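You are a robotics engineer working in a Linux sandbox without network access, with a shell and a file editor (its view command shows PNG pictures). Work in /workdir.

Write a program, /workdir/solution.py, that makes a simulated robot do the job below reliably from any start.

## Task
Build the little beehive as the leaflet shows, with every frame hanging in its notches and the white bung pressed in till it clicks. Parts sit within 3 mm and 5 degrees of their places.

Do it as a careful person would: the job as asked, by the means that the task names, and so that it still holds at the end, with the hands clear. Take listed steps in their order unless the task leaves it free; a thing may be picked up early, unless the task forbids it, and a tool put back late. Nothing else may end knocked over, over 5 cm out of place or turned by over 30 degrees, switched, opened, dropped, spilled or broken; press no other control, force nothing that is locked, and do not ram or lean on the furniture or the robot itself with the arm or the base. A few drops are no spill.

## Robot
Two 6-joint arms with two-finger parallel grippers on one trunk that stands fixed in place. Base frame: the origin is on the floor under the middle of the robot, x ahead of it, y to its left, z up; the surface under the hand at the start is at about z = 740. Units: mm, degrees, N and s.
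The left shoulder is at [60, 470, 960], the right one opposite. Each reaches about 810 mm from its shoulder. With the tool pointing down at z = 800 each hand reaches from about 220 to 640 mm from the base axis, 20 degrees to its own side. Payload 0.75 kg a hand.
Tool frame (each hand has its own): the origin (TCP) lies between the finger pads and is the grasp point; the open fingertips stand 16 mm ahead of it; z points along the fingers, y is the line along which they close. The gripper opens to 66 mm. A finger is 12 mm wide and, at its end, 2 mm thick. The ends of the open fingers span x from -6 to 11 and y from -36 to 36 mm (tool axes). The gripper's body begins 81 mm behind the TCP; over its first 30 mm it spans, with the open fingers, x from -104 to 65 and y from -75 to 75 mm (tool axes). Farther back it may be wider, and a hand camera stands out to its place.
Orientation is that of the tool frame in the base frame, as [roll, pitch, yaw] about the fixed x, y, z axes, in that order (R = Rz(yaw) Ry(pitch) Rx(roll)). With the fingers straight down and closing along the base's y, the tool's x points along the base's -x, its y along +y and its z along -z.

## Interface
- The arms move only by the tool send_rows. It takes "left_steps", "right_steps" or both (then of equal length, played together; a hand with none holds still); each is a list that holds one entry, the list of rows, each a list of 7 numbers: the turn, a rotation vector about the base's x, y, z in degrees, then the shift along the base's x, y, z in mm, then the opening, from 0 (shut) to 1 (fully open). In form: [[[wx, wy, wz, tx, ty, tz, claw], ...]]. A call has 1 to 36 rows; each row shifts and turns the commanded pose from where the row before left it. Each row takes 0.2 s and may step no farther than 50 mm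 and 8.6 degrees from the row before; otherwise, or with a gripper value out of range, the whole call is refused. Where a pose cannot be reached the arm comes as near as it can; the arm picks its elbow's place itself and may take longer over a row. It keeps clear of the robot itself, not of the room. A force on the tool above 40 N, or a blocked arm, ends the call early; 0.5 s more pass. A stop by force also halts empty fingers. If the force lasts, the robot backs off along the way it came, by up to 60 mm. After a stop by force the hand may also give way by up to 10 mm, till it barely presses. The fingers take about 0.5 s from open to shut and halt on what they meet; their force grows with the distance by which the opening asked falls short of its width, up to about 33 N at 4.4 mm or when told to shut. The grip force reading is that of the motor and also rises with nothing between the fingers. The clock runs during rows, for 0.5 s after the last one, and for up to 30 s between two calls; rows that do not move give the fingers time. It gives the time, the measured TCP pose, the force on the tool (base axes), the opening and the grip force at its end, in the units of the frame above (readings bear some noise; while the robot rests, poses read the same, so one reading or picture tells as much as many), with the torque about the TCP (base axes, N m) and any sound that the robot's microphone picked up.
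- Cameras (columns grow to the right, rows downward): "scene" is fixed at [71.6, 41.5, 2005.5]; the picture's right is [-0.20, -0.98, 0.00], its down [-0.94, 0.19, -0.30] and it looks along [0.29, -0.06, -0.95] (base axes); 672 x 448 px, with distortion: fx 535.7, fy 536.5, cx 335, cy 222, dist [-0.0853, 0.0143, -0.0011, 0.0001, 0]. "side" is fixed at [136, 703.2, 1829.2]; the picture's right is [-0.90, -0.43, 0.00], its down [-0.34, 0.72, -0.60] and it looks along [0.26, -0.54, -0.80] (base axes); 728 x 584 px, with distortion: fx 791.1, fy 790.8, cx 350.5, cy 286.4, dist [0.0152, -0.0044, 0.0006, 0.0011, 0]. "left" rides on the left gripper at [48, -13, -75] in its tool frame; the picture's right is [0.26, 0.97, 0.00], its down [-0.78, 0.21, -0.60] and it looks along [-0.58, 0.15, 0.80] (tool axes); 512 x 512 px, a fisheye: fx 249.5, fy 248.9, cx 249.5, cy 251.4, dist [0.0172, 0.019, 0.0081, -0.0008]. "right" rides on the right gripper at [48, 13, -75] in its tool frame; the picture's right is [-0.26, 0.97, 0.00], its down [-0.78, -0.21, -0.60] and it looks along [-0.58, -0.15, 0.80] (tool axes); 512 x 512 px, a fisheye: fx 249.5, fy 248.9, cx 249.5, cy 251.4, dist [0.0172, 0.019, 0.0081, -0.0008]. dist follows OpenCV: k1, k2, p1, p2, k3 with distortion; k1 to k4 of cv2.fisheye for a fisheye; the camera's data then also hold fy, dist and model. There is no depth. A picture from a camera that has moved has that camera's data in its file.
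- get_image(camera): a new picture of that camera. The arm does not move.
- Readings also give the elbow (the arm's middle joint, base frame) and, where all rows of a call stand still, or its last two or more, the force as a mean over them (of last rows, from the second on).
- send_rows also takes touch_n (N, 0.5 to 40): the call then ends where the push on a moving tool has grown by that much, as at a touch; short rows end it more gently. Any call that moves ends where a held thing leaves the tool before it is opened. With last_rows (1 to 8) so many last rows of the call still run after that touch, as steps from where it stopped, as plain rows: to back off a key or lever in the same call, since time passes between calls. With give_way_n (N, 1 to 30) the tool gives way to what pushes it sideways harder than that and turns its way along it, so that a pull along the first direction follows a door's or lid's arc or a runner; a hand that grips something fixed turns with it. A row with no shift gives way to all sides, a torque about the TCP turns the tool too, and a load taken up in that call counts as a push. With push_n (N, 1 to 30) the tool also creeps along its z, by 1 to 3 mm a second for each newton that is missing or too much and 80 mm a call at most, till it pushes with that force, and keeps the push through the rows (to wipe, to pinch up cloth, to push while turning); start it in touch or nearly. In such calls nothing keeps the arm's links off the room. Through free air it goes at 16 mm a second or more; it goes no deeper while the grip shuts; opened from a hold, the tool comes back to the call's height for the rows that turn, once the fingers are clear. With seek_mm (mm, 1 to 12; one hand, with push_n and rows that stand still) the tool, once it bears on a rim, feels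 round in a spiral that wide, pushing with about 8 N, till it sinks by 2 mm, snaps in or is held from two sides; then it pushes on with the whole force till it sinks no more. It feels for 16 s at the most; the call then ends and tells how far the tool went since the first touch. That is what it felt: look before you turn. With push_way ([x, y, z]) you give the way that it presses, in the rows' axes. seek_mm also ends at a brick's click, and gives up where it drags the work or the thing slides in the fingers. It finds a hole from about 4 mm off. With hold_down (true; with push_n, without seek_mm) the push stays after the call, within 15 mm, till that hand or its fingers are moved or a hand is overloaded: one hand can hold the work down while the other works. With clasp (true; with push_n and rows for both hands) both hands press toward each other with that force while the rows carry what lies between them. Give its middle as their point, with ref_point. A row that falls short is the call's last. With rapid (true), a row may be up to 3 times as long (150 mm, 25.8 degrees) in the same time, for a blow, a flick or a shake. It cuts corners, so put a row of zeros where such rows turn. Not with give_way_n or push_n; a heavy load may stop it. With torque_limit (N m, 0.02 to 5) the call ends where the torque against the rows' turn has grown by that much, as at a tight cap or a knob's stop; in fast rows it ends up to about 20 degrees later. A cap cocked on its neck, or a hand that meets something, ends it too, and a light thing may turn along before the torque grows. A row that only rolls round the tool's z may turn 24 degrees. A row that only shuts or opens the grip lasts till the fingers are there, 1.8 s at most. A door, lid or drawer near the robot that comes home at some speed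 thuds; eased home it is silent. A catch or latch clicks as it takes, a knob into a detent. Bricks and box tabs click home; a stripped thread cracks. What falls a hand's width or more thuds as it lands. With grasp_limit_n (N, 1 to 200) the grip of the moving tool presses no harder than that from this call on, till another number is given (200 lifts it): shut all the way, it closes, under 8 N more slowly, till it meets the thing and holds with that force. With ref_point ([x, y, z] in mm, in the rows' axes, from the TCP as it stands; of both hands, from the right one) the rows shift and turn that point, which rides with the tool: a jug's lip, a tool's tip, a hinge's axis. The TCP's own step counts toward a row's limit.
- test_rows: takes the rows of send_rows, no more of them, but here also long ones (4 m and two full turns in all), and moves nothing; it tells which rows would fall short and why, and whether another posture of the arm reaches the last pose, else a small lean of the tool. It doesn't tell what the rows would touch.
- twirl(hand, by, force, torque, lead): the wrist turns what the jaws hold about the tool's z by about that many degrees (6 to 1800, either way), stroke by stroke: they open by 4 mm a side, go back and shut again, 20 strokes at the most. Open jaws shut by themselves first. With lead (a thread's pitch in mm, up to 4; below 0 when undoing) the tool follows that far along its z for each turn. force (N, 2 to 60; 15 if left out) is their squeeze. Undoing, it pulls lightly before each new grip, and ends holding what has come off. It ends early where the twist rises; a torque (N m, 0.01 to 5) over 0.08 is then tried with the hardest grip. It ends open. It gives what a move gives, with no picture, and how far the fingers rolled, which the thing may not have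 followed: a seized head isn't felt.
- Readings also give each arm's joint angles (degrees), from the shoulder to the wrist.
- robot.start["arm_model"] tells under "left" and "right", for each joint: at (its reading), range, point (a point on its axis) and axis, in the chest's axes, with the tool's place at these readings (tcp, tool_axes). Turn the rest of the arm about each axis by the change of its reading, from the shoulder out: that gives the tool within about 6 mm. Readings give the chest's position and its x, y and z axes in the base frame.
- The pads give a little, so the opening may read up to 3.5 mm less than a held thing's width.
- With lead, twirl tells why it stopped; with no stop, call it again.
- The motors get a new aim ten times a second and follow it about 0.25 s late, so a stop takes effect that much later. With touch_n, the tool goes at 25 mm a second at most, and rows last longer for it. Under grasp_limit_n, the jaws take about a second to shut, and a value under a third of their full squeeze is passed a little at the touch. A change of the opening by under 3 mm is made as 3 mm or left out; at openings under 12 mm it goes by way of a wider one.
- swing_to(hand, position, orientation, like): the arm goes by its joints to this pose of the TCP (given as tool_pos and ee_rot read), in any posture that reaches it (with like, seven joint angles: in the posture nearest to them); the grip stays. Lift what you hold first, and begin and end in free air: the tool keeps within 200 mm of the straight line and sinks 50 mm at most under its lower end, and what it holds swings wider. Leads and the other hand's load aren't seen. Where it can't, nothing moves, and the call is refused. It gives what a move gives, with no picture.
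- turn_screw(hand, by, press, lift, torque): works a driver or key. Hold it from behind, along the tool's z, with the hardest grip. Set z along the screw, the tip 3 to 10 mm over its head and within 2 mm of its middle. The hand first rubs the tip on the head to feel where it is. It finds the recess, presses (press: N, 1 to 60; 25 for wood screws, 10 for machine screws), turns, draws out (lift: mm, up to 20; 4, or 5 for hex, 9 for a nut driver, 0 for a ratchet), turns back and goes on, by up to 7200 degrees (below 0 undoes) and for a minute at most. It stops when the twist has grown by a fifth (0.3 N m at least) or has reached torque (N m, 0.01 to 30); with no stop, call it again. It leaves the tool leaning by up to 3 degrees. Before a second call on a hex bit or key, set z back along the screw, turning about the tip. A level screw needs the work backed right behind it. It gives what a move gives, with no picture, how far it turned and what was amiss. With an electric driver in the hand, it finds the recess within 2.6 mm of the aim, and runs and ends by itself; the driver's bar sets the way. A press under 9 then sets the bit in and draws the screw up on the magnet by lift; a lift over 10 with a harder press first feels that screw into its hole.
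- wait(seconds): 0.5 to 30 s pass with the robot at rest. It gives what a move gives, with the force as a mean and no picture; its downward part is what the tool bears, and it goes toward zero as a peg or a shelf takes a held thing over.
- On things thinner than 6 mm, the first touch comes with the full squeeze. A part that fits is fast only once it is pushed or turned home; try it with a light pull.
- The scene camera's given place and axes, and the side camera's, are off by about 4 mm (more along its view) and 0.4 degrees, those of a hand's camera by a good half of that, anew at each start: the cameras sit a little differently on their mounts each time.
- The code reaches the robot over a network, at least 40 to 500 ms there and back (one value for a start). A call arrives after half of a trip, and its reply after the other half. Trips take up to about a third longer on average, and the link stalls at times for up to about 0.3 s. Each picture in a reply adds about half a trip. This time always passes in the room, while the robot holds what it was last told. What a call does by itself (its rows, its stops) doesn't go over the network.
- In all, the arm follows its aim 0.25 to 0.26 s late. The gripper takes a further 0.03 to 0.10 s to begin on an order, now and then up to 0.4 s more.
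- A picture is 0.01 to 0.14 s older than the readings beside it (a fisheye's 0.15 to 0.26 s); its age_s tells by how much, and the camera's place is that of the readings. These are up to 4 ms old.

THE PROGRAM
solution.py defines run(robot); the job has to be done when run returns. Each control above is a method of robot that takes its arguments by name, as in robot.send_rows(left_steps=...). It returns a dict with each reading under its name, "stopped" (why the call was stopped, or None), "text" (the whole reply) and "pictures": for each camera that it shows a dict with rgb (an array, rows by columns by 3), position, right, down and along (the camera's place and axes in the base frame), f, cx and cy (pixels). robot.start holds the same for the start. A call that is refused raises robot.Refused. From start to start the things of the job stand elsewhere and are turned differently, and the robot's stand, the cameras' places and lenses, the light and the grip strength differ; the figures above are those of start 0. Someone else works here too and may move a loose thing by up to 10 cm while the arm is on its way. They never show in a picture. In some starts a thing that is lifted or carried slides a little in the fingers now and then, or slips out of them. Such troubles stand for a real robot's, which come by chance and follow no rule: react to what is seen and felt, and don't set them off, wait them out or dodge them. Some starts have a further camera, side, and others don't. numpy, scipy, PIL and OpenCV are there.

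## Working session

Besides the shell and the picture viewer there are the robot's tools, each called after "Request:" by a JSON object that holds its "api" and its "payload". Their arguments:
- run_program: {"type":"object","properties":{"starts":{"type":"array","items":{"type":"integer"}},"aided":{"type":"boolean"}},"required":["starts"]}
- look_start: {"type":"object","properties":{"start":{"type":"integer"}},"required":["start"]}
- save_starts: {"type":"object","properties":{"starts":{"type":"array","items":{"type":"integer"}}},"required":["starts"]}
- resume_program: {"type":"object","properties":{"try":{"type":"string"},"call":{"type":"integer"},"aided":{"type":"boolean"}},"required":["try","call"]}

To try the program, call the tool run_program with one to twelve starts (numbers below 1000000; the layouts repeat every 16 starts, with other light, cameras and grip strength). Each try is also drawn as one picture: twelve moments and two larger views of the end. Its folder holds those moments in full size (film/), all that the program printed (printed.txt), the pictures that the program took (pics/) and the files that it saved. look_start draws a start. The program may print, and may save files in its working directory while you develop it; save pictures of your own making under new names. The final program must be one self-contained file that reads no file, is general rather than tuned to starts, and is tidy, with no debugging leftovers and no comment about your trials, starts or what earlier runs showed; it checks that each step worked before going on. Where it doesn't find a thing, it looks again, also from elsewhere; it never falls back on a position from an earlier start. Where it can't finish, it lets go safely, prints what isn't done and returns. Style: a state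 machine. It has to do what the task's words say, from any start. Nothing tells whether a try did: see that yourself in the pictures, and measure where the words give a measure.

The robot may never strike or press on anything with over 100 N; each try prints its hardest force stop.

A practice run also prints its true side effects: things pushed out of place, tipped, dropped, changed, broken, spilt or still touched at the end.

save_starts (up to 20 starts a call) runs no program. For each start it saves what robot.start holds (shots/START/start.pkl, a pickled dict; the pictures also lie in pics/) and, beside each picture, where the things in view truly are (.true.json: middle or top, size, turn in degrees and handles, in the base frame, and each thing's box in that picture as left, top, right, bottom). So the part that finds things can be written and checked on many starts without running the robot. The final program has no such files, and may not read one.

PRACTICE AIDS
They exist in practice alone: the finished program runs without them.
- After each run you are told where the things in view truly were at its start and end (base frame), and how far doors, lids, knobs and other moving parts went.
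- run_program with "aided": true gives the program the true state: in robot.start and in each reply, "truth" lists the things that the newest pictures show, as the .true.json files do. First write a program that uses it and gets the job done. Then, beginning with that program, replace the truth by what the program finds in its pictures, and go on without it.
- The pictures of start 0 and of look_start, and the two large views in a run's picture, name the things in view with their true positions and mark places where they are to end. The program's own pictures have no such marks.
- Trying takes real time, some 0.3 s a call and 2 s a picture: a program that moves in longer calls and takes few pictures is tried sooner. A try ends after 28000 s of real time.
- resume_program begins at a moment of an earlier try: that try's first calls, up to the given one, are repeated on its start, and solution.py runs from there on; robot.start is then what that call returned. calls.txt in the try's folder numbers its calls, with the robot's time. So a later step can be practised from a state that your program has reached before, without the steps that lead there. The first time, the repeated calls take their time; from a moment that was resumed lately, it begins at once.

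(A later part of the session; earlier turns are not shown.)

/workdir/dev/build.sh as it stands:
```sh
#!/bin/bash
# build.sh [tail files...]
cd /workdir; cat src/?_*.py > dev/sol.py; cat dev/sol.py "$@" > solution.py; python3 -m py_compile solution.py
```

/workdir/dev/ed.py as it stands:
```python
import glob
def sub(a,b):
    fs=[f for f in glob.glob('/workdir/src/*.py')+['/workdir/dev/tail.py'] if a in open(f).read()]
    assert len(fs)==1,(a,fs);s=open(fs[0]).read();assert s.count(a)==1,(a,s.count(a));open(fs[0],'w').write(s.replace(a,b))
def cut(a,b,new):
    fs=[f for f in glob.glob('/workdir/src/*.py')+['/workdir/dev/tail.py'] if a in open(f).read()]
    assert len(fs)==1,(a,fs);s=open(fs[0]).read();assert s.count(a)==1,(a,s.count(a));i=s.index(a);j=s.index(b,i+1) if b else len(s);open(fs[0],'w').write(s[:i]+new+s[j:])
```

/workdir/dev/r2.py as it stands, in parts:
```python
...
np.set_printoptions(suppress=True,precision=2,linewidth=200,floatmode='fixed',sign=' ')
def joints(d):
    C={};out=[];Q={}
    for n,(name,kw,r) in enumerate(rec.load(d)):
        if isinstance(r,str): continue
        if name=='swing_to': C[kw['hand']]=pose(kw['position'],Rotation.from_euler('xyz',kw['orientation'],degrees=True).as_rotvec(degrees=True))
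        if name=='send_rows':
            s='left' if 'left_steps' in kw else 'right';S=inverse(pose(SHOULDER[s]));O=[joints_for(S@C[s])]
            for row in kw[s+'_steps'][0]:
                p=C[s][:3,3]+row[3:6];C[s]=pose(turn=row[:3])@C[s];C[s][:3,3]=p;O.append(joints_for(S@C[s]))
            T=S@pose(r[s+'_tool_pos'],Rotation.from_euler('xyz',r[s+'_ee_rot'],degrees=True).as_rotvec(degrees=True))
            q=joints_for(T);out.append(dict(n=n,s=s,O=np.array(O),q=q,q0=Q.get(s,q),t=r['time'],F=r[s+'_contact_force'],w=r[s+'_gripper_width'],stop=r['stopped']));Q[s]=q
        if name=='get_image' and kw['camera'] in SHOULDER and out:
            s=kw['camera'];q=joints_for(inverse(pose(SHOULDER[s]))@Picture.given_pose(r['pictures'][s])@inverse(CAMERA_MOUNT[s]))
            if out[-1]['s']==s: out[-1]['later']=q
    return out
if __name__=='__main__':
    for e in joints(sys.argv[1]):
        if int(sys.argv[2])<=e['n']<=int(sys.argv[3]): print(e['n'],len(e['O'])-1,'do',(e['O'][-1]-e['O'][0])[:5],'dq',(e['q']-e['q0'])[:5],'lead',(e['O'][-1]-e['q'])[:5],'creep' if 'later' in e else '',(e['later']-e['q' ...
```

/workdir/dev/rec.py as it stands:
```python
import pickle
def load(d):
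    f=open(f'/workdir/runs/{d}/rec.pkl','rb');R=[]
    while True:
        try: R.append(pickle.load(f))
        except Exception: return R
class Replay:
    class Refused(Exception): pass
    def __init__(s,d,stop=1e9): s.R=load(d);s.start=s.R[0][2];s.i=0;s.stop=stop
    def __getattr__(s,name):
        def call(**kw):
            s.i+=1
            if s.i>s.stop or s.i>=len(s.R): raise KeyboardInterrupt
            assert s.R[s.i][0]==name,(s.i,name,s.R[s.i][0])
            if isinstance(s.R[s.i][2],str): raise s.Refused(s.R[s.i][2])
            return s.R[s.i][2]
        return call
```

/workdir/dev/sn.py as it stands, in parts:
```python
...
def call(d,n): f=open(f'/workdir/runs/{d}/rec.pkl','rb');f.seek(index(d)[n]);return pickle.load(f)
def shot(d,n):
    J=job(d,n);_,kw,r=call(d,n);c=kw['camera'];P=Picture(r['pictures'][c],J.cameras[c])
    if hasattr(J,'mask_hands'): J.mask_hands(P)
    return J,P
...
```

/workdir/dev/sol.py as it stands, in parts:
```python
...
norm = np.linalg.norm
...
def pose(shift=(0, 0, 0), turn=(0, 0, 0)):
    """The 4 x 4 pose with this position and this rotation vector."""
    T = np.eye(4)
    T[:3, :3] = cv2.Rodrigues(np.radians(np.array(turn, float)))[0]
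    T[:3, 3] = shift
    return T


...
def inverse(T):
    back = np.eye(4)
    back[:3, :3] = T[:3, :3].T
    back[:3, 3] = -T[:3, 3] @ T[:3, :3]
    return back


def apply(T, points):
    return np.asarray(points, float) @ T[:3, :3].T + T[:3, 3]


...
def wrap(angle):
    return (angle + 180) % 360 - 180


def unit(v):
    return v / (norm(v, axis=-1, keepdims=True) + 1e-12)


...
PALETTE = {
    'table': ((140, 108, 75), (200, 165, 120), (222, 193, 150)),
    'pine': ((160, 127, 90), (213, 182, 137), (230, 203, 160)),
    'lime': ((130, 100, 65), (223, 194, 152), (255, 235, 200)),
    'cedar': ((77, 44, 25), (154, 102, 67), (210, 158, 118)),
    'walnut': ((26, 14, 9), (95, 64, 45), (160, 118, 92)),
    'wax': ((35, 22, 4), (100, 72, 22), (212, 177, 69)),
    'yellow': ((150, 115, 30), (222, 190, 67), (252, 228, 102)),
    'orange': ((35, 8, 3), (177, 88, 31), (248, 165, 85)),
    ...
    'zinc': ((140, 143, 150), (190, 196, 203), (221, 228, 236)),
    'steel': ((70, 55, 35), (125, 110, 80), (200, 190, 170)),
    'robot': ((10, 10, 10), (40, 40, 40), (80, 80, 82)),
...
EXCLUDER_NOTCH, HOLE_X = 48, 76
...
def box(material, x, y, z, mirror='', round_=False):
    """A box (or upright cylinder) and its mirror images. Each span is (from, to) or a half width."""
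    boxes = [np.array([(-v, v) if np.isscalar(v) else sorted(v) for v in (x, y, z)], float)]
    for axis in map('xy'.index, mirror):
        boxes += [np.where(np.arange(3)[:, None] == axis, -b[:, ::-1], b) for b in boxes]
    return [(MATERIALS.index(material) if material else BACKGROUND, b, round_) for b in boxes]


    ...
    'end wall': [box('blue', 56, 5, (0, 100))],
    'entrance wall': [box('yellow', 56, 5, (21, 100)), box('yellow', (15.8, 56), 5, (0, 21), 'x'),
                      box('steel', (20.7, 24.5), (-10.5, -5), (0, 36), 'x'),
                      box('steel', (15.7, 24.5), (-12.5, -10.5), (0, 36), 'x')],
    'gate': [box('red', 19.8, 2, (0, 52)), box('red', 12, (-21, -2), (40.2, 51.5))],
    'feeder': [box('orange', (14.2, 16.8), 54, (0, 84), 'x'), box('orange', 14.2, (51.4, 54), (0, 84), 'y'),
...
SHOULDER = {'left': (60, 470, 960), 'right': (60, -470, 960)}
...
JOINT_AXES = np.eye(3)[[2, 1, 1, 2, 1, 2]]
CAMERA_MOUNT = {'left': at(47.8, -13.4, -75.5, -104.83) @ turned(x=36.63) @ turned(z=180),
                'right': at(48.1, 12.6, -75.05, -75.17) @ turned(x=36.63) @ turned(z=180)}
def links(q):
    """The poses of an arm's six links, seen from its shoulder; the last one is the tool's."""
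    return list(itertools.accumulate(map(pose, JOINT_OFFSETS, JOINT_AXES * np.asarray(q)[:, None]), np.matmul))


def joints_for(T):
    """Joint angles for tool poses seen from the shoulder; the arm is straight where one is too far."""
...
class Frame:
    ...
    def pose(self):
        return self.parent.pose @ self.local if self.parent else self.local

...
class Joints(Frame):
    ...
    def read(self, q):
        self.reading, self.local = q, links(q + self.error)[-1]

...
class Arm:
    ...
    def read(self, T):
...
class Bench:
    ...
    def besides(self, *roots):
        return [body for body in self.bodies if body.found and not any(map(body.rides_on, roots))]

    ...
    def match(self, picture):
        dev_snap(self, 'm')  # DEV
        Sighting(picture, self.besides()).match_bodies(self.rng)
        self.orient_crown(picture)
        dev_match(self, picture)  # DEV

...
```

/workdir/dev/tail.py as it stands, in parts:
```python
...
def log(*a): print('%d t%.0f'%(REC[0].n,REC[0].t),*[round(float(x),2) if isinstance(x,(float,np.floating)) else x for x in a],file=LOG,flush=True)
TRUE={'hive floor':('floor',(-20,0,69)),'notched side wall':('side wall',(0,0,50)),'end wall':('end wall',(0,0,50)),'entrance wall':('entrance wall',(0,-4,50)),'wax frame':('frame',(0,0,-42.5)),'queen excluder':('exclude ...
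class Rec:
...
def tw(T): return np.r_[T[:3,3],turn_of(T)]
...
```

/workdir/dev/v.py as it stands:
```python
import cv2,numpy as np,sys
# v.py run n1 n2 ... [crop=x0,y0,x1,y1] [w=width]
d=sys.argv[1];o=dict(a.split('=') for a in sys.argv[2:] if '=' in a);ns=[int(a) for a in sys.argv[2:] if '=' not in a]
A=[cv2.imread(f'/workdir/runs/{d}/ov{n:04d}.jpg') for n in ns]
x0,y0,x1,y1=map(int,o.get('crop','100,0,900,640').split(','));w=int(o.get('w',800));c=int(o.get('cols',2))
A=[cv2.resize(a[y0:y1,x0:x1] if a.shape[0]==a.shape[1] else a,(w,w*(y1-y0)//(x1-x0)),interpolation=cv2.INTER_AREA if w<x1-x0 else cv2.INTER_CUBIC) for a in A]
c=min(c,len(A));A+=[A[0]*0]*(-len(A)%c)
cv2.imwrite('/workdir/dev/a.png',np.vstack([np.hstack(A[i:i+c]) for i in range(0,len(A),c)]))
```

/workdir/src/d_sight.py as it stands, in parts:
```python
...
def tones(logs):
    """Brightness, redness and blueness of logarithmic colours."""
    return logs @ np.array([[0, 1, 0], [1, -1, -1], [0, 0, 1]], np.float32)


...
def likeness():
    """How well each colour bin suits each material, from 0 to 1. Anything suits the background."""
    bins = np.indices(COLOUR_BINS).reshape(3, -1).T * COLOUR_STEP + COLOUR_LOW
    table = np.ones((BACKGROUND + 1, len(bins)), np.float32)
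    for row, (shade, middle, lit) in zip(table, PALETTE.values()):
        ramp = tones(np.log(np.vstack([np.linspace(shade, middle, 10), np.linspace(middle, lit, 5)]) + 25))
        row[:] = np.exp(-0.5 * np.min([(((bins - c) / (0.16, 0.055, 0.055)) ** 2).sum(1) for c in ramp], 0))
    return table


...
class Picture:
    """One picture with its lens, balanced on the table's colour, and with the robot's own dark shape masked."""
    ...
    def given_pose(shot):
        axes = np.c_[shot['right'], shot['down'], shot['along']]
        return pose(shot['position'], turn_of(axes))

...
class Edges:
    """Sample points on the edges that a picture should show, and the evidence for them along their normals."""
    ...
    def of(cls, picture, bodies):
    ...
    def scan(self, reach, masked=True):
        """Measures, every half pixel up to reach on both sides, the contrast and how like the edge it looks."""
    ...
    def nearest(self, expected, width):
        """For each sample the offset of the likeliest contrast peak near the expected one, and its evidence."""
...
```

View /workdir/dev/a.png

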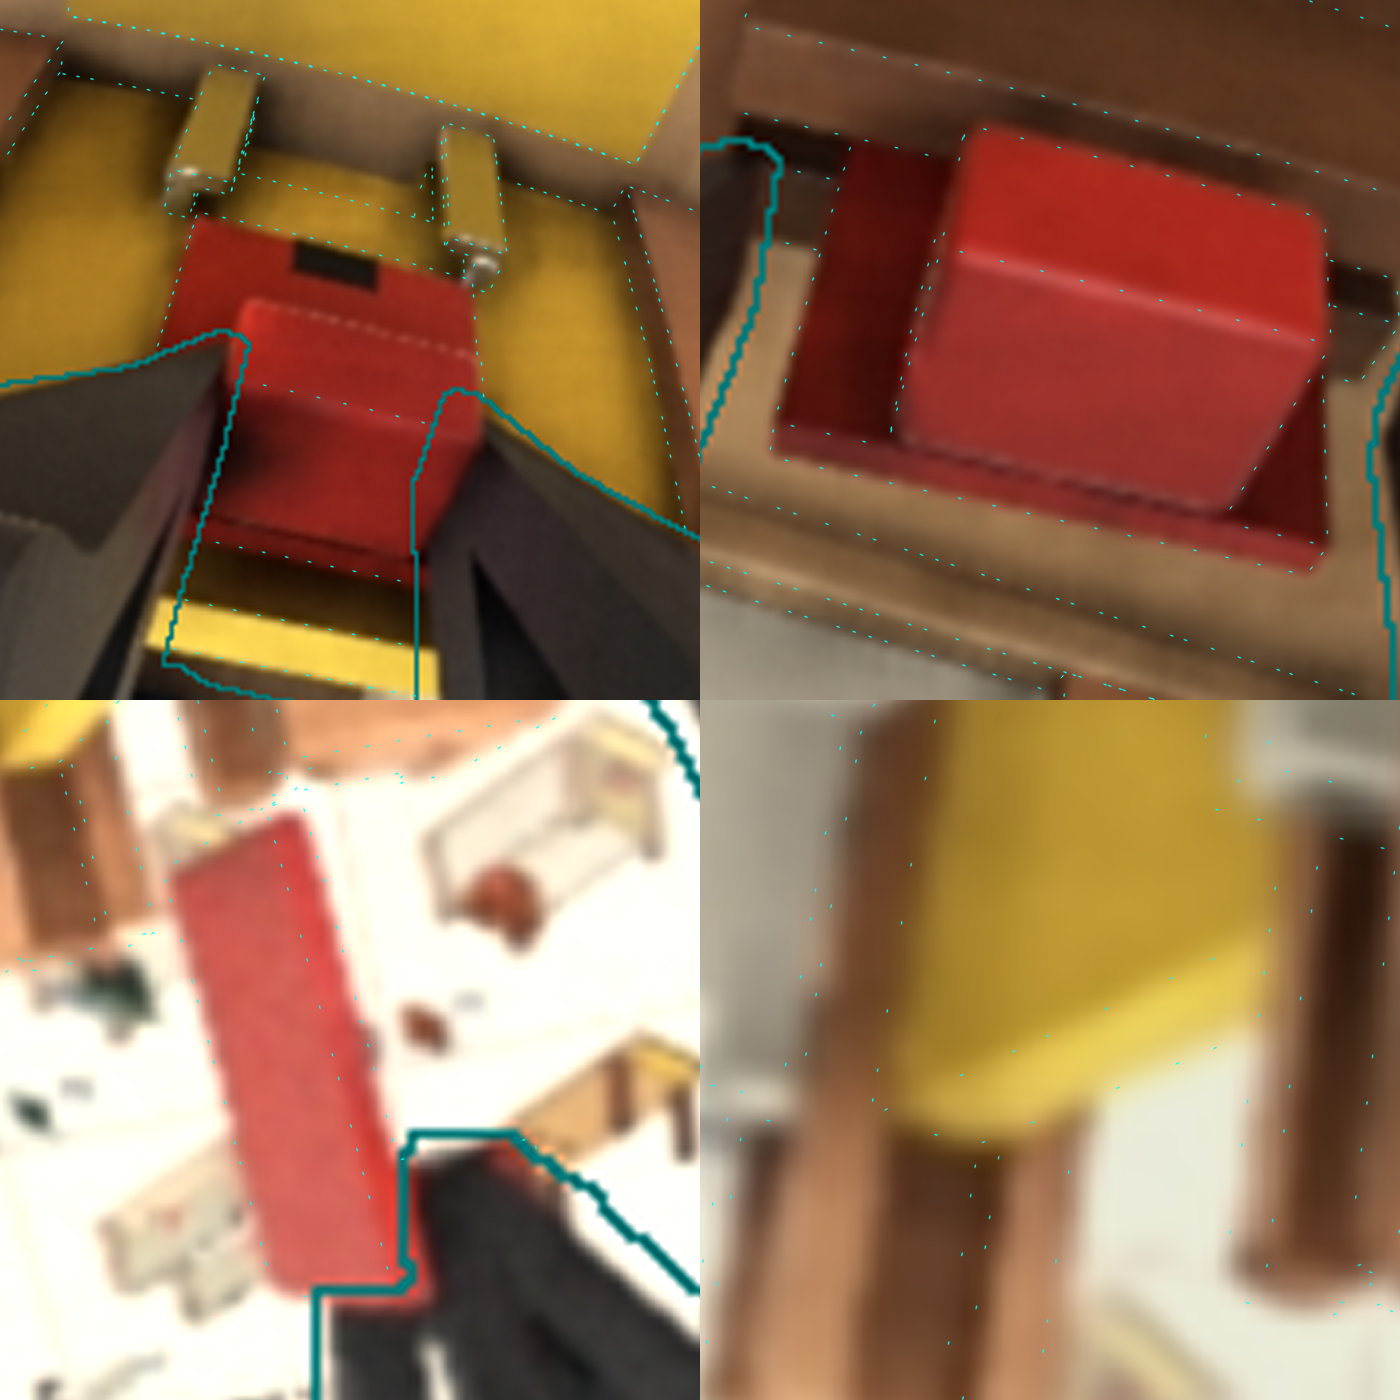

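```bash
cd /workdir/dev; export OMP_NUM_THREADS=1 OPENBLAS_NUM_THREADS=1; python3 - <<'E'
from ed import *
cut("    for row, (shade, middle, lit) in zip(table","    return table","""    for row, colours in zip(table, PALETTE.values()):
        shade, middle, lit = np.array(colours)
        ramp = np.vstack([np.linspace(*ends, 7) for ends in ((0.4 * shade, shade), (shade, middle), (middle, lit), (lit, 1.3 * lit))])
        usual = np.r_[np.geomspace(0.02, 0.3, 7), np.ones(14), np.geomspace(0.3, 0.02, 7)]
        row[:] = np.max([weight * np.exp(-0.5 * (((bins - tone) / (0.16, 0.055, 0.055)) ** 2).sum(1))
                         for weight, tone in zip(usual, tones(np.log(ramp + 25)))], 0)
""")
sub("box('yellow', 56, 5, (21, 100)), box('yellow', (15.8, 56), 5, (0, 21), 'x')","box('yellow', 56, 5, (14, 100)), box('yellow', (15, 56), 5, (0, 14), 'x')")
sub("'steel': ((70, 55, 35), (125, 110, 80), (200, 190, 170)),","'steel': ((70, 50, 15), (150, 118, 40), (200, 190, 170)),")
sub("'yellow': ((150, 115, 30),","'yellow': ((120, 85, 18),")
sub("box('red', 12, (-21, -2), (40.2, 51.5))]","box('red', 12, (-21, -2), (40.2, 51.5)), box('robot', 5.5, (-2.05, 0), (0, 8))]")
E
./build.sh dev/tail.py; cat > pl.py <<'E'
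"""pl.py kinds run:from:to:step ... : residuals of the models' planes"""
from sn import *
import glob,multiprocessing as mp
kinds=sys.argv[1].split(',');init=Edges.__init__
def ini(s,picture,poses,body,points,tangents,sides): init(s,picture,poses,body,points,tangents,sides);s.P=points;s.T=tangents;s.poses=poses
Edges.__init__=ini
def one(a):
    J,P=shot(*a);out=[]
    if not P.fisheye: return out
    J.match(P);B=J.besides();E=Edges.of(P,B);E.scan(7);off,worth=E.nearest(np.zeros(len(E.body)),3)
    for i,b in enumerate(B):
        if b.kind not in kinds or b.match<.25: continue
        r=np.flatnonzero(E.body==i);L=apply(inverse(E.poses[i]),E.P[r]);T=abs(E.T[r]@E.poses[i][:3,:3])
        for j,p,t in zip(r,L,T):
            g=E.shift[j,6*i:6*i+3]
            if norm(g)<.8: continue
            if t.max()>.9999 and b.kind!='bung':
                sym=lambda k:k<2 and (b.kind,k) not in(('gate',1),('side wall',0))
                row=[((b.kind,'xyz'[k],round(abs(p[k]) if sym(k) else p[k],1)+0),g[k]*(np.sign(p[k]) if sym(k) else 1)) for k in range(3) if t[k]<.5]
            else: c=p[:2]-(0 if b.kind=='bung' else (HOLE_X,0));row=[((b.kind,'r',round(norm(c),1)),g[:2]@unit(c)),((b.kind,'z',round(p[2],1)),g[2])]+([((b.kind,'hole',0),g[0])] if b.kind!='bung' else [])
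            out.append((row,off[j],worth[j],E.weight[j]))
    return out
A=[(d,n) for a in sys.argv[2:] for d,lo,hi,st in [a.split(':')] for n in [n for n in range(int(lo),int(hi)) if os.path.exists(f'../runs/{d}/m{n:04d}.pkl')][::int(st)]]
R=sum(mp.Pool(2).map(one,A),[]);K=sorted({k for r in R for k,_ in r[0]});I={k:i for i,k in enumerate(K)};M=np.zeros((len(R),len(K)))
for m,r in zip(M,R):
    for k,v in r[0]: m[I[k]]=v
y,wo,w=np.array([r[1:] for r in R]).T;x=np.zeros(len(K))
for _ in range(8): W=w*wo/(1+((y-M@x)/1.2)**2);H=M.T@(M*W[:,None]);x=np.linalg.solve(H+2*np.eye(len(K)),M.T@(W*y))
for kind in kinds: print(kind,' '.join(f'{k[1]}{k[2]:g}:{x[i]:+.1f}({wo[M[:,i]!=0].mean():.1f})'.replace('0.','.') for k,i in I.items() if k[0]==kind and H[i,i]>8))
E
time python3 pl.py "gate,entrance wall,end wall,side wall,floor,block" 011_start9:150:400:4 011_start4:150:400:4 011_start3:160:450:5 011_start6:200:690:8
```

```text
gate x5.5:+.0(.3) x12:-.5(.6) x19.8:+.0(.5) y-21:+.3(.5) y-2.1:+.3(.4) y-2:+.4(.4) y2:-.2(.5) z0:-.3(.4) z8:-1.4(.5) z4.2:+.1(.6) z51.5:+.0(.6) z52:+.1(.5)
entrance wall x15:+.5(.4) x15.7:+.5(.4) x2.7:+.1(.3) x24.5:+.3(.4) x56:-.2(.7) y5:-.0(.6) y1.5:-.6(.4) y12.5:-.1(.4) z0:+.8(.4) z14:-1.9(.5) z36:-.9(.4) z100:-.2(.6)
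end wall x56:-.1(.5) y5:-.0(.6) z0:+.5(.6) z100:-.2(.7)
side wall x-10.4:-.4(.7) x-87.9:-.1(.7) x-68.1:+.1(.7) x-53.9:-.0(.7) x-34.1:+.2(.6) x-19.9:+.1(.6) x-.1:+.1(.7) x14.1:+.1(.7) x33.9:+.2(.7) x43.1:+.1(.7) x52.9:+.0(.7) y5:+.1(.6) z0:+.6(.6) z92:-.5(.6) z100:-.2(.6)
floor x54.7:+.7(.3) x58.6:-.6(.4) x95.3:+.2(.7) x101.4:+.3(.6) x112.6:+.1(.6) x118.7:+.4(.7) x123.3:-.0(.4) x157:+.4(.6) x158.8:+.2(.5) y50:+.1(.5) y5.3:-.0(.6) y56.4:+.1(.6) y67.6:+.2(.7) y73.7:+.2(.7) z0:+2.3(.6) z12:+.2(.6) z12.3:-.0(.5) z17:-.7(.3) z138:-.6(.7)
block x2.5:+.1(.6) x57.4:+.2(.7) y2.6:-.2(.6) y11.6:-.0(.5) y30:+.2(.7) z0:+.8(.8) z2.5:-.3(.7) z18:-.6(.6) z25.8:-.1(.6)
real	0m17.925s
user	0m31.120s
sys	0m1.528s
```

```bash
cd /workdir/dev; sed -i "s/.replace('0.','.') for k,i/.replace('+0.','+.').replace(':-0.',':-.').replace('(0.','(.') for k,i/" pl.py; ./lg 011_start6 630 672; ./lg 011_start6 296 380
```

```text
632 CHECK entrance wall [.0 -.1 .1 .0 .1 -.2] T-B [.3 1.1 -.1] tilt 0
632 == choose entrance wall
633 plan 2 [456.8 81.5 -105.5]
633 == take gate left grip [-.0 -11.2 56.5] tilt 20 lean 0 slide .0 cost .0
651 == carry gate
657 == insert gate
663 z112 [-.2 -.1 .5 .2 -.2 -.0] hand [.5 -2.2 -1.6] Fz -2.1 T-B [2.1 -.8 -1.5] tilt 0
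669 z75 [-8.2 5.8 26.0 5.2 2.7 .3] hand [.4 -2.6 -5.8] Fz 23.3 T-B [.9 -1.5 -.9] tilt 5
671 >> {'stopped': 'stopped in row 8 (left hand): the force on the tool passed its limit at 43 N (the readings are from after the stop); the commanded pose is now the measure
671 TROUBLE the left arm stopped: stopped in row 8 (left hand): the force on the tool passed its limit at 43 N (the readings are from after the stop); the commanded pose is n
671 == recover gate
672 >> {'stops so far': '1, the hardest at 43 N'}
297 == carry entrance wall
303 == insert entrance wall
309 z140 [-.6 1.0 .1 .3 .5 .0] hand [-.4 -.1 .5] Fz .9 T-B [.4 .3 .1] tilt 6
313 z140 [-.4 .8 .1 .3 .5 -.0] hand [-.4 .0 .4] Fz -1.4 T-B [.5 .5 .2] tilt 6
316 z127 [-.7 .3 1.1 .1 .3 -.2] hand [-.5 .3 .4] Fz -.3 T-B [-.1 .3 .6] tilt 6
322 z125 [-.6 .1 -.8 .0 -.0 -.1] hand [-.5 .3 .2] Fz 1.0 T-B [-.0 .3 .4] tilt 5
325 z112 [-1.2 -.2 1.5 .2 .9 -.3] hand [-.4 .4 -.9] Fz -3.4 T-B [.0 -.4 .6] tilt 4
328 z112 [-.9 -.1 -.7 -.1 -.1 -.1] hand [-.4 -.1 -1.2] Fz -1.1 T-B [.9 -.2 -.3] tilt 3
331 z88 [1.1 -.4 -2.9 -.1 -.9 -.0] hand [-.3 .3 -.9] Fz -1.4 T-B [.1 .6 .9] tilt 1
334 z45 [1.7 -.4 -2.0 -.0 -1.0 .0] hand [-.3 .6 -.9] Fz 3.1 T-B [1.5 .6 1.0] tilt 0
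343 z140 [3.3 .2 .4 -.0 -2.0 -.1] hand [-.5 .2 .9] Fz -3.0 T-B [2.5 3.7 .0] tilt 3
349 z140 [-1.7 1.3 -.2 .1 .0 -.5] hand [-.5 .2 1.0] Fz -4.0 T-B [1.2 1.3 .3] tilt 6
355 z140 [.1 1.2 -.8 -.0 -.5 .0] hand [-.5 .2 1.2] Fz -3.1 T-B [.9 .4 -.0] tilt 5
361 z140 [-1.6 1.1 .3 .2 -.2 .0] hand [-.5 .2 .9] Fz .2 T-B [.8 .0 -.2] tilt 5
365 z127 [-.7 -.1 .1 .0 -.1 .0] hand [-.5 .4 1.1] Fz .2 T-B [1.3 .2 .5] tilt 5
371 z125 [-.1 -.1 -.3 -.2 -.5 -.3] hand [-.5 .4 .8] Fz -5.4 T-B [1.2 -.2 -.1] tilt 5
374 z112 [-1.3 .1 3.7 .3 .5 -.0] hand [-.5 .3 .4] Fz -3.1 T-B [1.1 -1.3 .4] tilt 4
377 z112 [-1.0 .1 .1 .2 .2 .1] hand [-.5 .1 .5] Fz 3.3 T-B [.7 -.6 -.1] tilt 4
380 z88 [1.5 -.2 -4.5 .0 -.9 -.1] hand [-.3 .5 1.2] Fz -1.1 T-B [1.1 -.2 .5] tilt 0
```

```bash
cd /workdir/dev; cat > lk <<'E'
#!/bin/bash
/workdir/dev/lg $1 $2 $3 a | sed -E "s/(lea|roo|cro|cra|rac|blo${4:+|$4})[.0-9]+ ?//g"
E
chmod +x lk; ./lk 011_start6 333 350 'fra|exc|gat|fee|bun' | grep look; ./lk 011_start1 18 84 'fra|exc|gat|fee|bun'; ./lk 011_start1 184 205 'fra|exc|gat|fee|bun'
```

```text
333 look right sid.8 sid.8 ent.6 flo.6 
334 look left sid.9 sid.5 ent.6 flo.5
336 look right sid.8 sid.8 ent.4 flo.5 
337 look left sid.6 sid.5 ent.4 flo.5
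337 look left sid.6 sid.5 ent.4 flo.5
342 look right sid.1 sid.2 ent.7 flo.3 
343 look left sid.2 sid.1 end.4 ent.7 flo.2
348 look right sid.5 sid.6 ent.7 flo.5 
349 look left sid.8 sid.1 end.9 ent.7 flo.6
18 look scene sid.8 sid.9 end.7 ent.5 flo.8 
18 plan 12 [556.3 -43.9 -83.6] sid->(586,6,-54) sid->(516,36,-106)
18 == slide_hive side wall
21 look left flo.8 
30 look left flo.9 
36 >> {'stopped': 'stopped in row 14 (left hand): the held thing left the tool; the commanded pose is now the measured one', 'stopped in row 14 (left hand)': 'the held thing
36 TROUBLE the left arm stopped: stopped in row 14 (left hand): the held thing left the tool; the commanded pose is now the measured one
36 == recover side wall
40 == choose side wall
41 look scene sid.9 sid.9 end.7 ent.5 flo.2 
41 look scene sid.9 sid.9 end.7 ent.6 flo.8 
41 plan 13 [575.0 -36.0 -78.1] sid->(575,4,-56) sid->(505,14,-108)
41 == slide_hive side wall
44 look right sid.8 flo.8
53 look right flo.8
57 look right sid.9 flo.7
61 look right sid.9 sid.0 end.6 flo.8
61 == choose side wall
62 look scene sid.9 sid.9 end.7 ent.5 flo.8 
62 plan 13 [585.0 -3.9 -58.1] sid->(515,16,-111) ent->(515,36,-103)
62 == take side wall left grip [-39.8 .0 89.2] tilt 50 lean 0 slide 30.0 cost 1.3
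64 look left sid.8 sid.9 end.7 ent.6 flo.7 
73 look left sid.7 sid.3 ent.2 flo.5
77 TROUBLE the fingers did not get round the side wall
77 == recover side wall
83 == choose side wall
84 look scene sid.8 sid.9 end.7 ent.5 flo.8 
84 plan 14 [584.7 -3.7 -58.1] sid->(515,16,-111) ent->(515,36,-103)
84 == take side wall left grip [-41.9 .0 89.6] tilt 60 lean 0 slide 40.0 cost 2.5
184 look scene sid.7 sid.8 end.5 ent.5 flo.8 
184 plan 11 [584.8 -.8 -56.5] sid->(515,29,-109) ent->(505,19,-102)
184 == slide_hive side wall
187 look left sid.9 sid.9 flo.9 
193 look left sid.9 sid.9 flo.9 
197 look left sid.1 flo.2 
199 look left sid.0 end.1 flo.1 
203 look left sid.1 sid.1 end.1 flo.1 
203 look left sid.9 sid.1 end.1 flo.8 
203 TROUBLE the floor has moved
203 == recover side wall
```

```bash
cd /workdir/dev; export OMP_NUM_THREADS=1 OPENBLAS_NUM_THREADS=1; python3 - <<'E'
s=open('r2.py').read()
s=s.replace("""'creep' if 'later' in e else '',(e['later']-e['q'])[:3] if 'later' in e else '')""","""np.int32(e['F']),e['w'])""").replace("for e in joints(sys.argv[1]):","for e in joints(sys.argv[1],int(sys.argv[3])):").replace("def joints(d):","def joints(d,N=1e9):").replace("rec.load(d)","rec.load(d,N)")
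s+="\n    print(e['q'])\n"
open('r2.py','w').write(s)
s=open('rec.py').read().replace("def load(d):","def load(d,N=1e9):").replace("    while True:\n        try: R.append(pickle.load(f))\n        except Exception: return R\n","    while len(R)<=N:\n        try: R.append(pickle.load(f))\n        except Exception: break\n    return R\n");open('rec.py','w').write(s)
E
cat > jl <<'E'
#!/bin/bash
python3 /workdir/dev/r2.py "$@" | sed -E 's/  */ /g; s/([^0-9])0\./\1./g; s/\[ /[/g'
E
chmod +x jl; ./jl 011_start1 63 78; ./jl 011_start1 194 199;./jl 011_start1 33 36; python3 v.py 011_start1 30 73 193 197 w=600
```

```text
63 28 do [-18.48 71.94 -56.91 -48.08 21.36] dq [-18.24 71.85 -56.88 -47.95 21.28] lead [.05 -1.36 -.15 -.24 .22] [-5 -1 0] 66.1
65 7 do [-.13 2.40 -2.11 -.26 -.63] dq [-.08 2.39 -1.97 -.02 -.42] lead [.00 -1.35 -.30 -.48 .01] [-9 0 0] 33.9
66 6 do [.28 .00 -.00 -.41 .66] dq [.19 -.13 .28 -.33 .13] lead [.09 -1.21 -.57 -.56 .55] [0 0 0] 33.9
67 6 do [-.26 .00 .00 -.14 -.06] dq [-.22 .01 -.43 -.01 .37] lead [.05 -1.23 -.14 -.70 .12] [-2 0 0] 33.9
68 6 do [-.06 .00 -.00 .66 -.43] dq [.02 .08 -.45 .03 .10] lead [-.03 -1.31 .31 -.06 -.41] [-2 0 0] 33.9
69 11 do [.20 3.03 1.61 .17 -3.18] dq [.12 2.89 1.76 .46 -3.25] lead [.05 -1.17 .16 -.35 -.34] [-15 -1 0] 33.9
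70 6 do [-.24 -.00 .24 -.38 -.10] dq [.00 -.12 .47 -.28 -.15] lead [-.19 -1.05 -.07 -.45 -.28] [-5 0 1] 33.9
71 6 do [-.10 .00 .00 .47 -.08] dq [-.01 .07 -.53 .02 .15] lead [-.28 -1.12 .46 .00 -.51] [-15 0 1] 33.9
72 6 do [-.04 .00 .02 -.00 -.09] dq [-.16 -.04 .22 .28 -.26] lead [-.17 -1.07 .25 -.28 -.33] [5 0 0] 33.9
74 6 do [.28 .00 .30 -.43 .46] dq [.00 -.06 1.26 -.30 -.12] lead [.11 -1.01 -.71 -.40 .25] [-2 0 0] 33.9
75 6 do [.07 -.00 -.63 .29 .03] dq [.01 .09 -.72 .07 .15] lead [.17 -1.10 -.62 -.19 .14] [-3 -1 0] 33.9
76 6 do [.12 .00 -.00 -.50 -.49] dq [.12 -.01 -.03 -.32 -.43] lead [.17 -1.09 -.59 -.37 .08] [-3 0 1] 33.9
77 6 do [-.00 -.00 .00 .37 .68] dq [.01 .05 -.94 .07 .87] lead [.16 -1.14 .35 -.07 -.11] [-17 -2 0] 33.9
78 1 do [-.11 -.61 -.82 -.15 -.01] dq [.03 .16 -.61 -.01 .11] lead [.02 -1.91 .13 -.22 -.22] [-10 0 0] 33.9
[1.60 62.76 41.30 -48.08 93.60 113.38]
194 1 do [.11 -.40 .14 -.07 -.19] dq [-.02 -.02 -.00 .04 .12] lead [-.00 -1.68 -.47 -.04 -.04] [0 2 -2] 46.9
195 3 do [.00 .00 .00 .00 .00] dq [.01 -.02 .04 .03 -.03] lead [-.01 -1.66 -.51 -.07 -.01] [-3 3 0] 23.8
196 17 do [7.40 -2.77 5.96 -12.54 4.64] dq [7.44 -3.24 6.03 -12.36 4.33] lead [-.05 -1.20 -.58 -.25 .30] [-9 5 0] 24.1
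198 18 do [6.12 .84 -3.01 -3.09 10.70] dq [5.92 1.66 -3.09 -3.42 10.68] lead [.15 -2.02 -.49 .08 .32] [2 -2 -2] 24.1
[-29.84 40.91 65.96 -21.06 72.57 88.81]
33 6 do [.32 .00 -.15 .02 .23] dq [.15 -.00 -.17 .03 .16] lead [.16 -1.45 -.60 -.07 .39] [4 -5 0] 46.9
34 1 do [-.11 -.37 .21 -.08 -.33] dq [.01 .02 -.04 -.02 .05] lead [.04 -1.84 -.35 -.13 .01] [1 -1 -2] 46.9
35 3 do [.00 .00 .00 .00 .00] dq [.01 -.09 .20 -.10 -.16] lead [.03 -1.75 -.55 -.03 .17] [3 -3 0] 23.8
36 17 do [-3.89 -5.76 10.31 11.22 -10.65] dq [-3.68 -5.35 9.90 10.85 -9.86] lead [-.19 -2.16 -.14 .34 -.62] [-1 2 0] .0
[-43.42 41.13 65.57 -4.44 55.84 15.82]
```

View /workdir/dev/a.png

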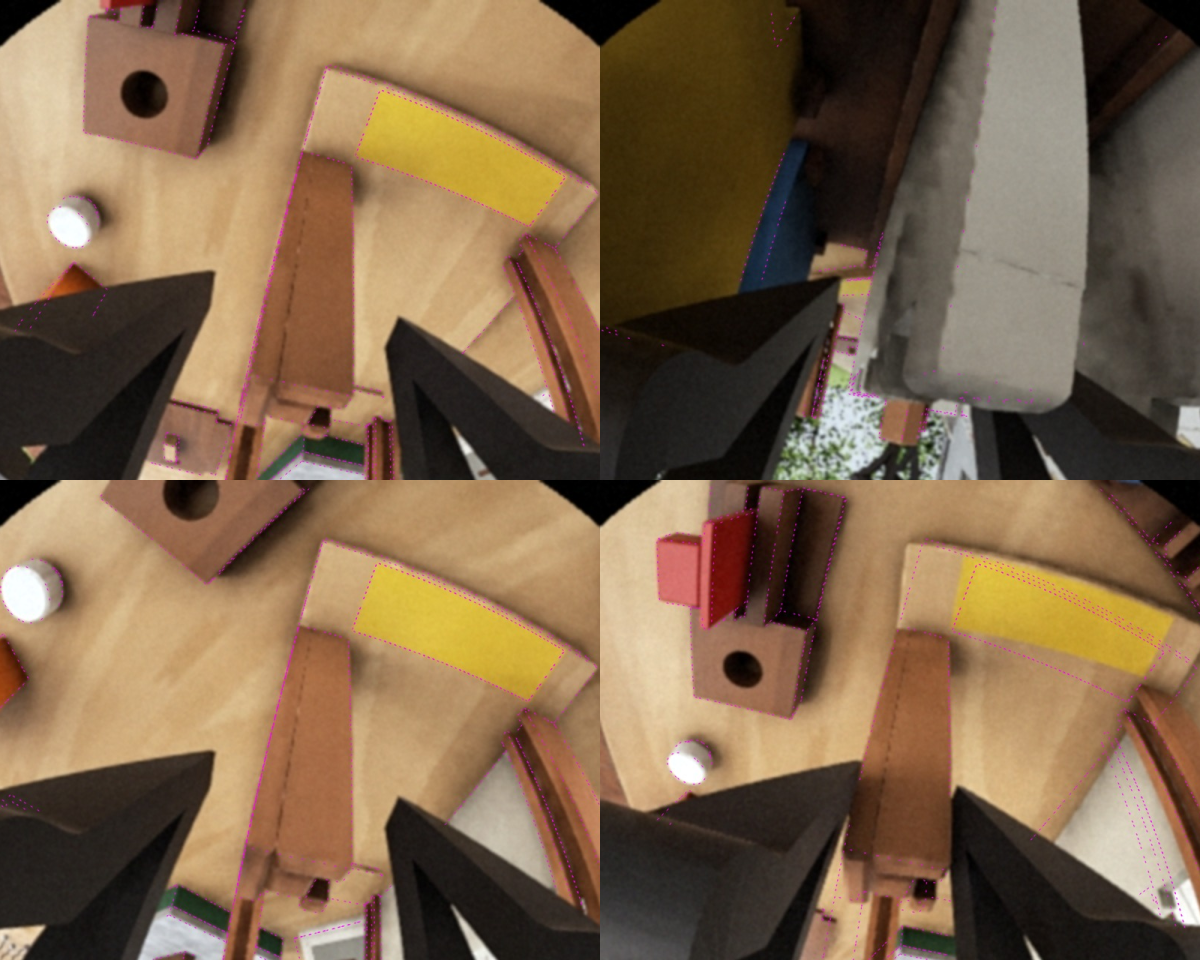

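```bash
cd /workdir/dev; export OMP_NUM_THREADS=1 OPENBLAS_NUM_THREADS=1; cat > r6.py <<'E'
import sys,pickle;sys.path[:0]=['/workdir','/workdir/dev']
from sol import *
np.set_printoptions(suppress=True,precision=2,linewidth=200)
def data(d):
    f=open(f'/workdir/runs/{d}/rec.pkl','rb');C={};out=[];n=-1
    while True:
        try: name,kw,r=pickle.load(f);n+=1
        except Exception: return out
        if isinstance(r,str): continue
        if name=='swing_to': C[kw['hand']]=pose(kw['position'],Rotation.from_euler('xyz',kw['orientation'],degrees=True).as_rotvec(degrees=True))
        if name=='send_rows':
            if r['stopped']: return out
            s='left' if 'left_steps' in kw else 'right';S=inverse(pose(SHOULDER[s]));O=[S@C[s]]
            for row in kw[s+'_steps'][0]:
                p=C[s][:3,3]+row[3:6];C[s]=pose(turn=row[:3])@C[s];C[s][:3,3]=p;O.append(S@C[s])
            T=S@pose(r[s+'_tool_pos'],Rotation.from_euler('xyz',r[s+'_ee_rot'],degrees=True).as_rotvec(degrees=True));q=joints_for(T);L=links(q)
            tau=[(l[:3,:3]@a)@(np.cross((T-l)[:3,3]/1000,r[s+'_contact_force'])+r[s+'_wrist_torque']) for l,a in zip(L,JOINT_AXES)]
            if s=='left': out.append(dict(n=n,O=np.array(O),q=q,tau=np.array(tau),lead=joints_for(O[-1])-q,ja=r['left_joint angles']))
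if __name__=='__main__':
    D={d:data(d) for d in('011_start9','011_start4','011_start3','011_start6')};pickle.dump(D,open('/tmp/D.pkl','wb'))
    A=[e for d in D.values() for e in d if len(e['O'])<12];x=np.array([e['lead'] for e in A]);y=np.array([e['tau'] for e in A])
    im=np.full((500,1200,3),255,np.uint8)
    for i in range(6):
        k=np.polyfit(x[:,i],y[:,i],1);print(i,k,np.corrcoef(x[:,i],y[:,i])[0,1].round(2),x[:,i].std().round(2),y[:,i].std().round(3))
        for u,v in zip((x[:,i]-x[:,i].mean())/x[:,i].std(),(y[:,i]-y[:,i].mean())/y[:,i].std()): cv2.circle(im,(int(200+400*(i%3)+50*u),int(125+250*(i//3)+35*v)),1,(0,0,0),-1)
    cv2.imwrite('a.png',im)
E
python3 r6.py
```

```text
0 [-1.06 -0.06] -0.29 0.17 0.616
1 [-1.04 -1.01] -0.42 0.57 1.397
2 [-0.9  -0.25] -0.21 0.45 1.942
3 [-0.33  0.  ] -0.4 0.28 0.227
4 [-0.6   0.09] -0.2 0.42 1.262
5 [-0.02  0.  ] -0.15 0.26 0.039
```

View /workdir/dev/a.png

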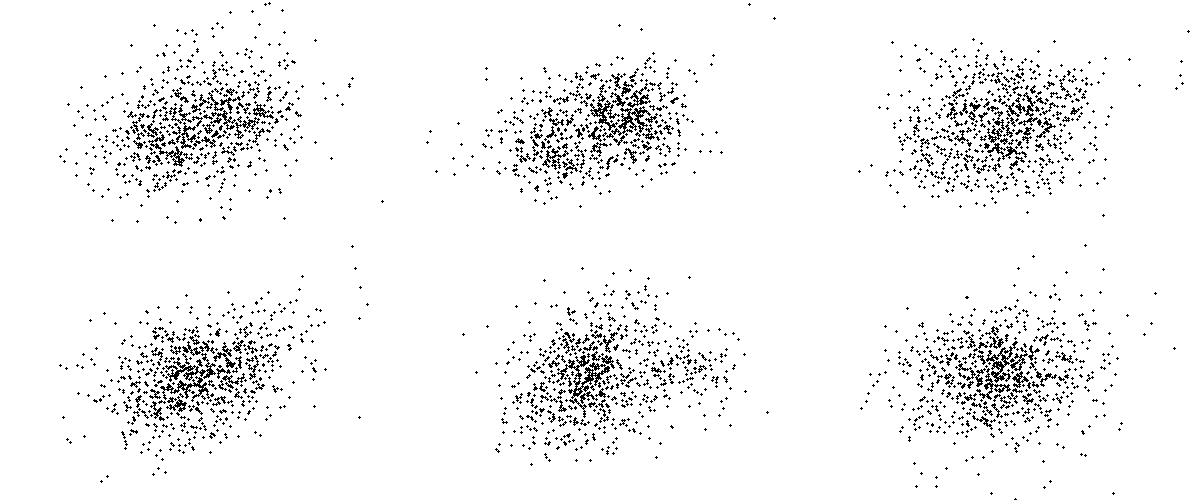

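```bash
cd /workdir/dev; export OMP_NUM_THREADS=1 OPENBLAS_NUM_THREADS=1; cat > t.py <<'E'
from r6 import *
D=pickle.load(open('/tmp/D.pkl','rb'));E=D['011_start9']
f=lambda v:' '.join('%d'%round(100*x) for x in v)
k=0
for a,b in zip(E,E[1:]):
    if 308<b['n']<342: print(b['n'],len(b['O'])-1,'do',f(b['q']+b['lead']-a['q']-a['lead']),'| dq',f(b['q']-a['q']),'| lead',f(b['lead']))
print(b['q'],b['ja'])
print([ (np.array([e['ja'][2] for e in E]).std()) for E in D.values()])
E
python3 t.py
```

```text
310 8 do -147 38 60 278 -67 -157 | dq -108 84 -1 252 -42 -125 | lead -13 -141 -20 1 -7 -2
311 6 do 0 0 -85 -19 69 -23 | dq 0 -5 -14 -6 6 -4 | lead -13 -136 -91 -12 56 -20
312 6 do 46 0 0 -22 5 6 | dq 3 12 -63 -7 84 -27 | lead 31 -149 -28 -27 -22 14
315 11 do 1 131 544 -47 -654 243 | dq 5 91 530 -38 -647 214 | lead 26 -109 -14 -35 -29 43
316 6 do 0 0 32 -10 -28 17 | dq 2 4 35 -15 -37 25 | lead 24 -113 -17 -31 -21 35
319 10 do -37 -238 -487 67 600 -215 | dq -4 -125 -465 51 570 -170 | lead -9 -226 -39 -15 9 -9
320 6 do 46 0 0 -48 20 -7 | dq 16 -3 1 -52 36 -5 | lead 21 -223 -40 -12 -7 -12
323 10 do -55 244 468 29 -582 197 | dq -22 145 479 12 -610 190 | lead -12 -124 -51 5 20 -5
324 6 do 37 0 -65 1 44 -36 | dq 4 4 -53 16 47 -32 | lead 21 -128 -63 -9 18 -9
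327 10 do -36 -244 -428 35 550 -174 | dq -11 -172 -419 46 548 -175 | lead -4 -199 -72 -20 20 -9
330 10 do 41 253 477 -75 -577 222 | dq 17 186 403 -62 -528 184 | lead 21 -132 2 -34 -30 29
333 10 do -36 -256 -457 58 559 -202 | dq -11 -137 -472 43 577 -170 | lead -5 -251 17 -19 -48 -3
336 10 do 37 236 498 -58 -590 218 | dq 8 107 526 -51 -618 195 | lead 24 -122 -11 -26 -19 20
339 10 do 2 213 267 -65 -450 175 | dq 13 222 275 -75 -461 200 | lead 13 -131 -20 -15 -9 -4
340 6 do -37 0 -52 19 28 -39 | dq -5 8 -35 3 25 -12 | lead -19 -139 -37 1 -6 -30
341 6 do 1 0 0 -22 7 -6 | dq -3 -2 3 0 -2 -2 | lead -15 -137 -40 -21 3 -33
[-31.17  44.96  56.19 -14.83  73.08  76.22] [31.2, 45.1, 0.0, 56.0, 14.8, 73.2, -76.3]
[np.float64(0.0), np.float64(0.0), np.float64(0.0), np.float64(0.0)]
```

```bash
cd /workdir/dev; export OMP_NUM_THREADS=1 OPENBLAS_NUM_THREADS=1; cat > t.py <<'E'
from sn import *
np.set_printoptions(precision=2)
for n in (310,311,312):
    _,kw,r=call('011_start9',n);print(n,r['time'],r['left_tool_pos'],r['left_ee_rot'],r['left_joint angles'],r['left_elbow'])
    if n>310: print(np.array(kw['left_steps'][0])[:,:6])
r=call('011_start9',314)[2];print(r.keys(),r['time'],joints_for(inverse(pose(SHOULDER['left']))@Picture.given_pose(r['pictures']['left'])@inverse(CAMERA_MOUNT['left'])))
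D=pickle.load(open('/tmp/D.pkl','rb'))
for E in D.values(): d=np.array([np.delete(e['ja'],2)*(-1,1,1,-1,1,-1)-e['q'] for e in E]);print(d.mean(0),d.std(0))
E
python3 t.py
```

```text
310 564.6 [523.0, 133.4, 914.1] [178.4, 15.3, 77.1] [31.2, 43.6, 0.0, 52.0, 14.2, 78.3, -73.7] [273.9, 340.1, 1136.0]
311 566.4 [523.2, 133.0, 915.4] [178.3, 15.4, 77.1] [31.2, 43.6, 0.0, 51.7, 14.3, 78.5, -73.6] [273.9, 340.1, 1136.0]
[[-0.41 -0.33 -0.06  1.23 -1.48  4.02]
 [ 0.01  0.10  0.08 -0.20  0.01  1.39]
 [ 0.01  0.04  0.03 -0.08  0.02  0.59]
 [ 0.00  0.00  0.00  0.00  0.00  0.00]
 [ 0.00  0.00  0.00  0.00  0.00  0.00]
 [ 0.12  0.19 -0.00 -0.69  0.42 -1.27]]
312 568.2 [522.7, 133.2, 917.5] [178.7, 15.4, 77.3] [31.2, 43.6, 0.0, 51.3, 14.3, 79.2, -73.3] [274.0, 341.2, 1136.0]
[[-0.09 -0.13  0.40  2.61  2.64  0.09]
 [-0.05  0.19  0.04 -0.27  0.40  0.05]
 [-0.02  0.07 -0.04 -0.12  0.17  0.02]
 [ 0.00  0.00  0.00  0.00  0.00  0.00]
 [ 0.00  0.00  0.00  0.00  0.00  0.00]
 [ 0.00  0.00  0.00  0.00  0.00  0.00]]Traceback (most recent call last):
  File "/workdir/dev/t.py", line 6, in <module>
    r=call('011_start9',314)[2];print(r.keys(),r['time'],joints_for(inverse(pose(SHOULDER['left']))@Picture.given_pose(r['pictures']['left'])@inverse(CAMERA_MOUNT['left'])))
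                                               ~^^^^^^^^
KeyError: 'time'
```

```bash
cd /workdir/dev; export OMP_NUM_THREADS=1 OPENBLAS_NUM_THREADS=1; cat > t.py <<'E'
from sn import *
np.set_printoptions(precision=3)
D=pickle.load(open('/tmp/D.pkl','rb'))
for E in D.values():
    ja=np.array([np.delete(e['ja'],2)*(-1,1,1,-1,1,-1) for e in E]);q=np.array([e['q'] for e in E]);d=ja-q;print(d.mean(0),d.std(0))
    c=np.array([tw(inverse(links(a)[-1])@links(b)[-1]) for a,b in zip(ja,q)]);print('  cart',c.mean(0),c.std(0))
# picture pose vs reply pose, and joint noise while the other arm moves
d='011_start9';last=None;A=[];B=[];prev=None
for n in range(30,440):
    name,kw,r=call(d,n)
    if name=='send_rows':
        v=np.r_[r['right_tool_pos'],r['right_ee_rot'],r['right_joint angles']]
        if prev is not None and 'left_steps' in kw: B.append(wrap(v-prev))
        prev=v;last=pose(r['right_tool_pos'],Rotation.from_euler('xyz',r['right_ee_rot'],degrees=True).as_rotvec(degrees=True))
    elif kw.get('camera')=='right': A.append(tw(inverse(last)@Picture.given_pose(r['pictures']['right'])@inverse(CAMERA_MOUNT['right'])))
print(np.median(abs(np.array(B)),0),np.percentile(abs(np.array(B)),90,axis=0));print(np.mean(A,0),np.std(A,0));p=call(d,314)[2];print(p.keys(),{k:v for k,v in p['pictures']['left'].items() if k!='rgb'})
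E
python3 t.py
```

```text
[-0.002  0.106 -0.129  0.017  0.033  0.044] [0.036 0.052 0.086 0.070 0.071 0.064]
  cart [-0.096 -0.112 -0.375 -0.002 -0.053 -0.047] [0.331 0.355 0.295 0.050 0.049 0.053]
[-0.004  0.102 -0.128  0.021  0.032  0.034] [0.031 0.046 0.074 0.060 0.066 0.054]
  cart [-0.058 -0.222 -0.325 -0.007 -0.043 -0.044] [0.326 0.308 0.322 0.049 0.045 0.051]
[-0.002  0.105 -0.129  0.023  0.026  0.025] [0.034 0.046 0.072 0.068 0.066 0.065]
  cart [-0.097 -0.145 -0.370  0.005 -0.042 -0.040] [0.324 0.373 0.301 0.054 0.042 0.053]
[ 0.000  0.113 -0.139 -0.016  0.049  0.063] [0.035 0.047 0.073 0.081 0.070 0.084]
  cart [ 0.014  0.036 -0.420  0.002 -0.051 -0.048] [0.357 0.372 0.308 0.053 0.052 0.051]Traceback (most recent call last):
  File "/workdir/dev/t.py", line 15, in <module>
    elif kw.get('camera')=='right': A.append(tw(inverse(last)@Picture.given_pose(r['pictures']['right'])@inverse(CAMERA_MOUNT['right'])))
                                                ~~~~~~~^^^^^^
  File "/workdir/solution.py", line 41, in inverse
    back[:3, :3] = T[:3, :3].T
                   ~^^^^^^^^
TypeError: 'NoneType' object is not subscriptable
```

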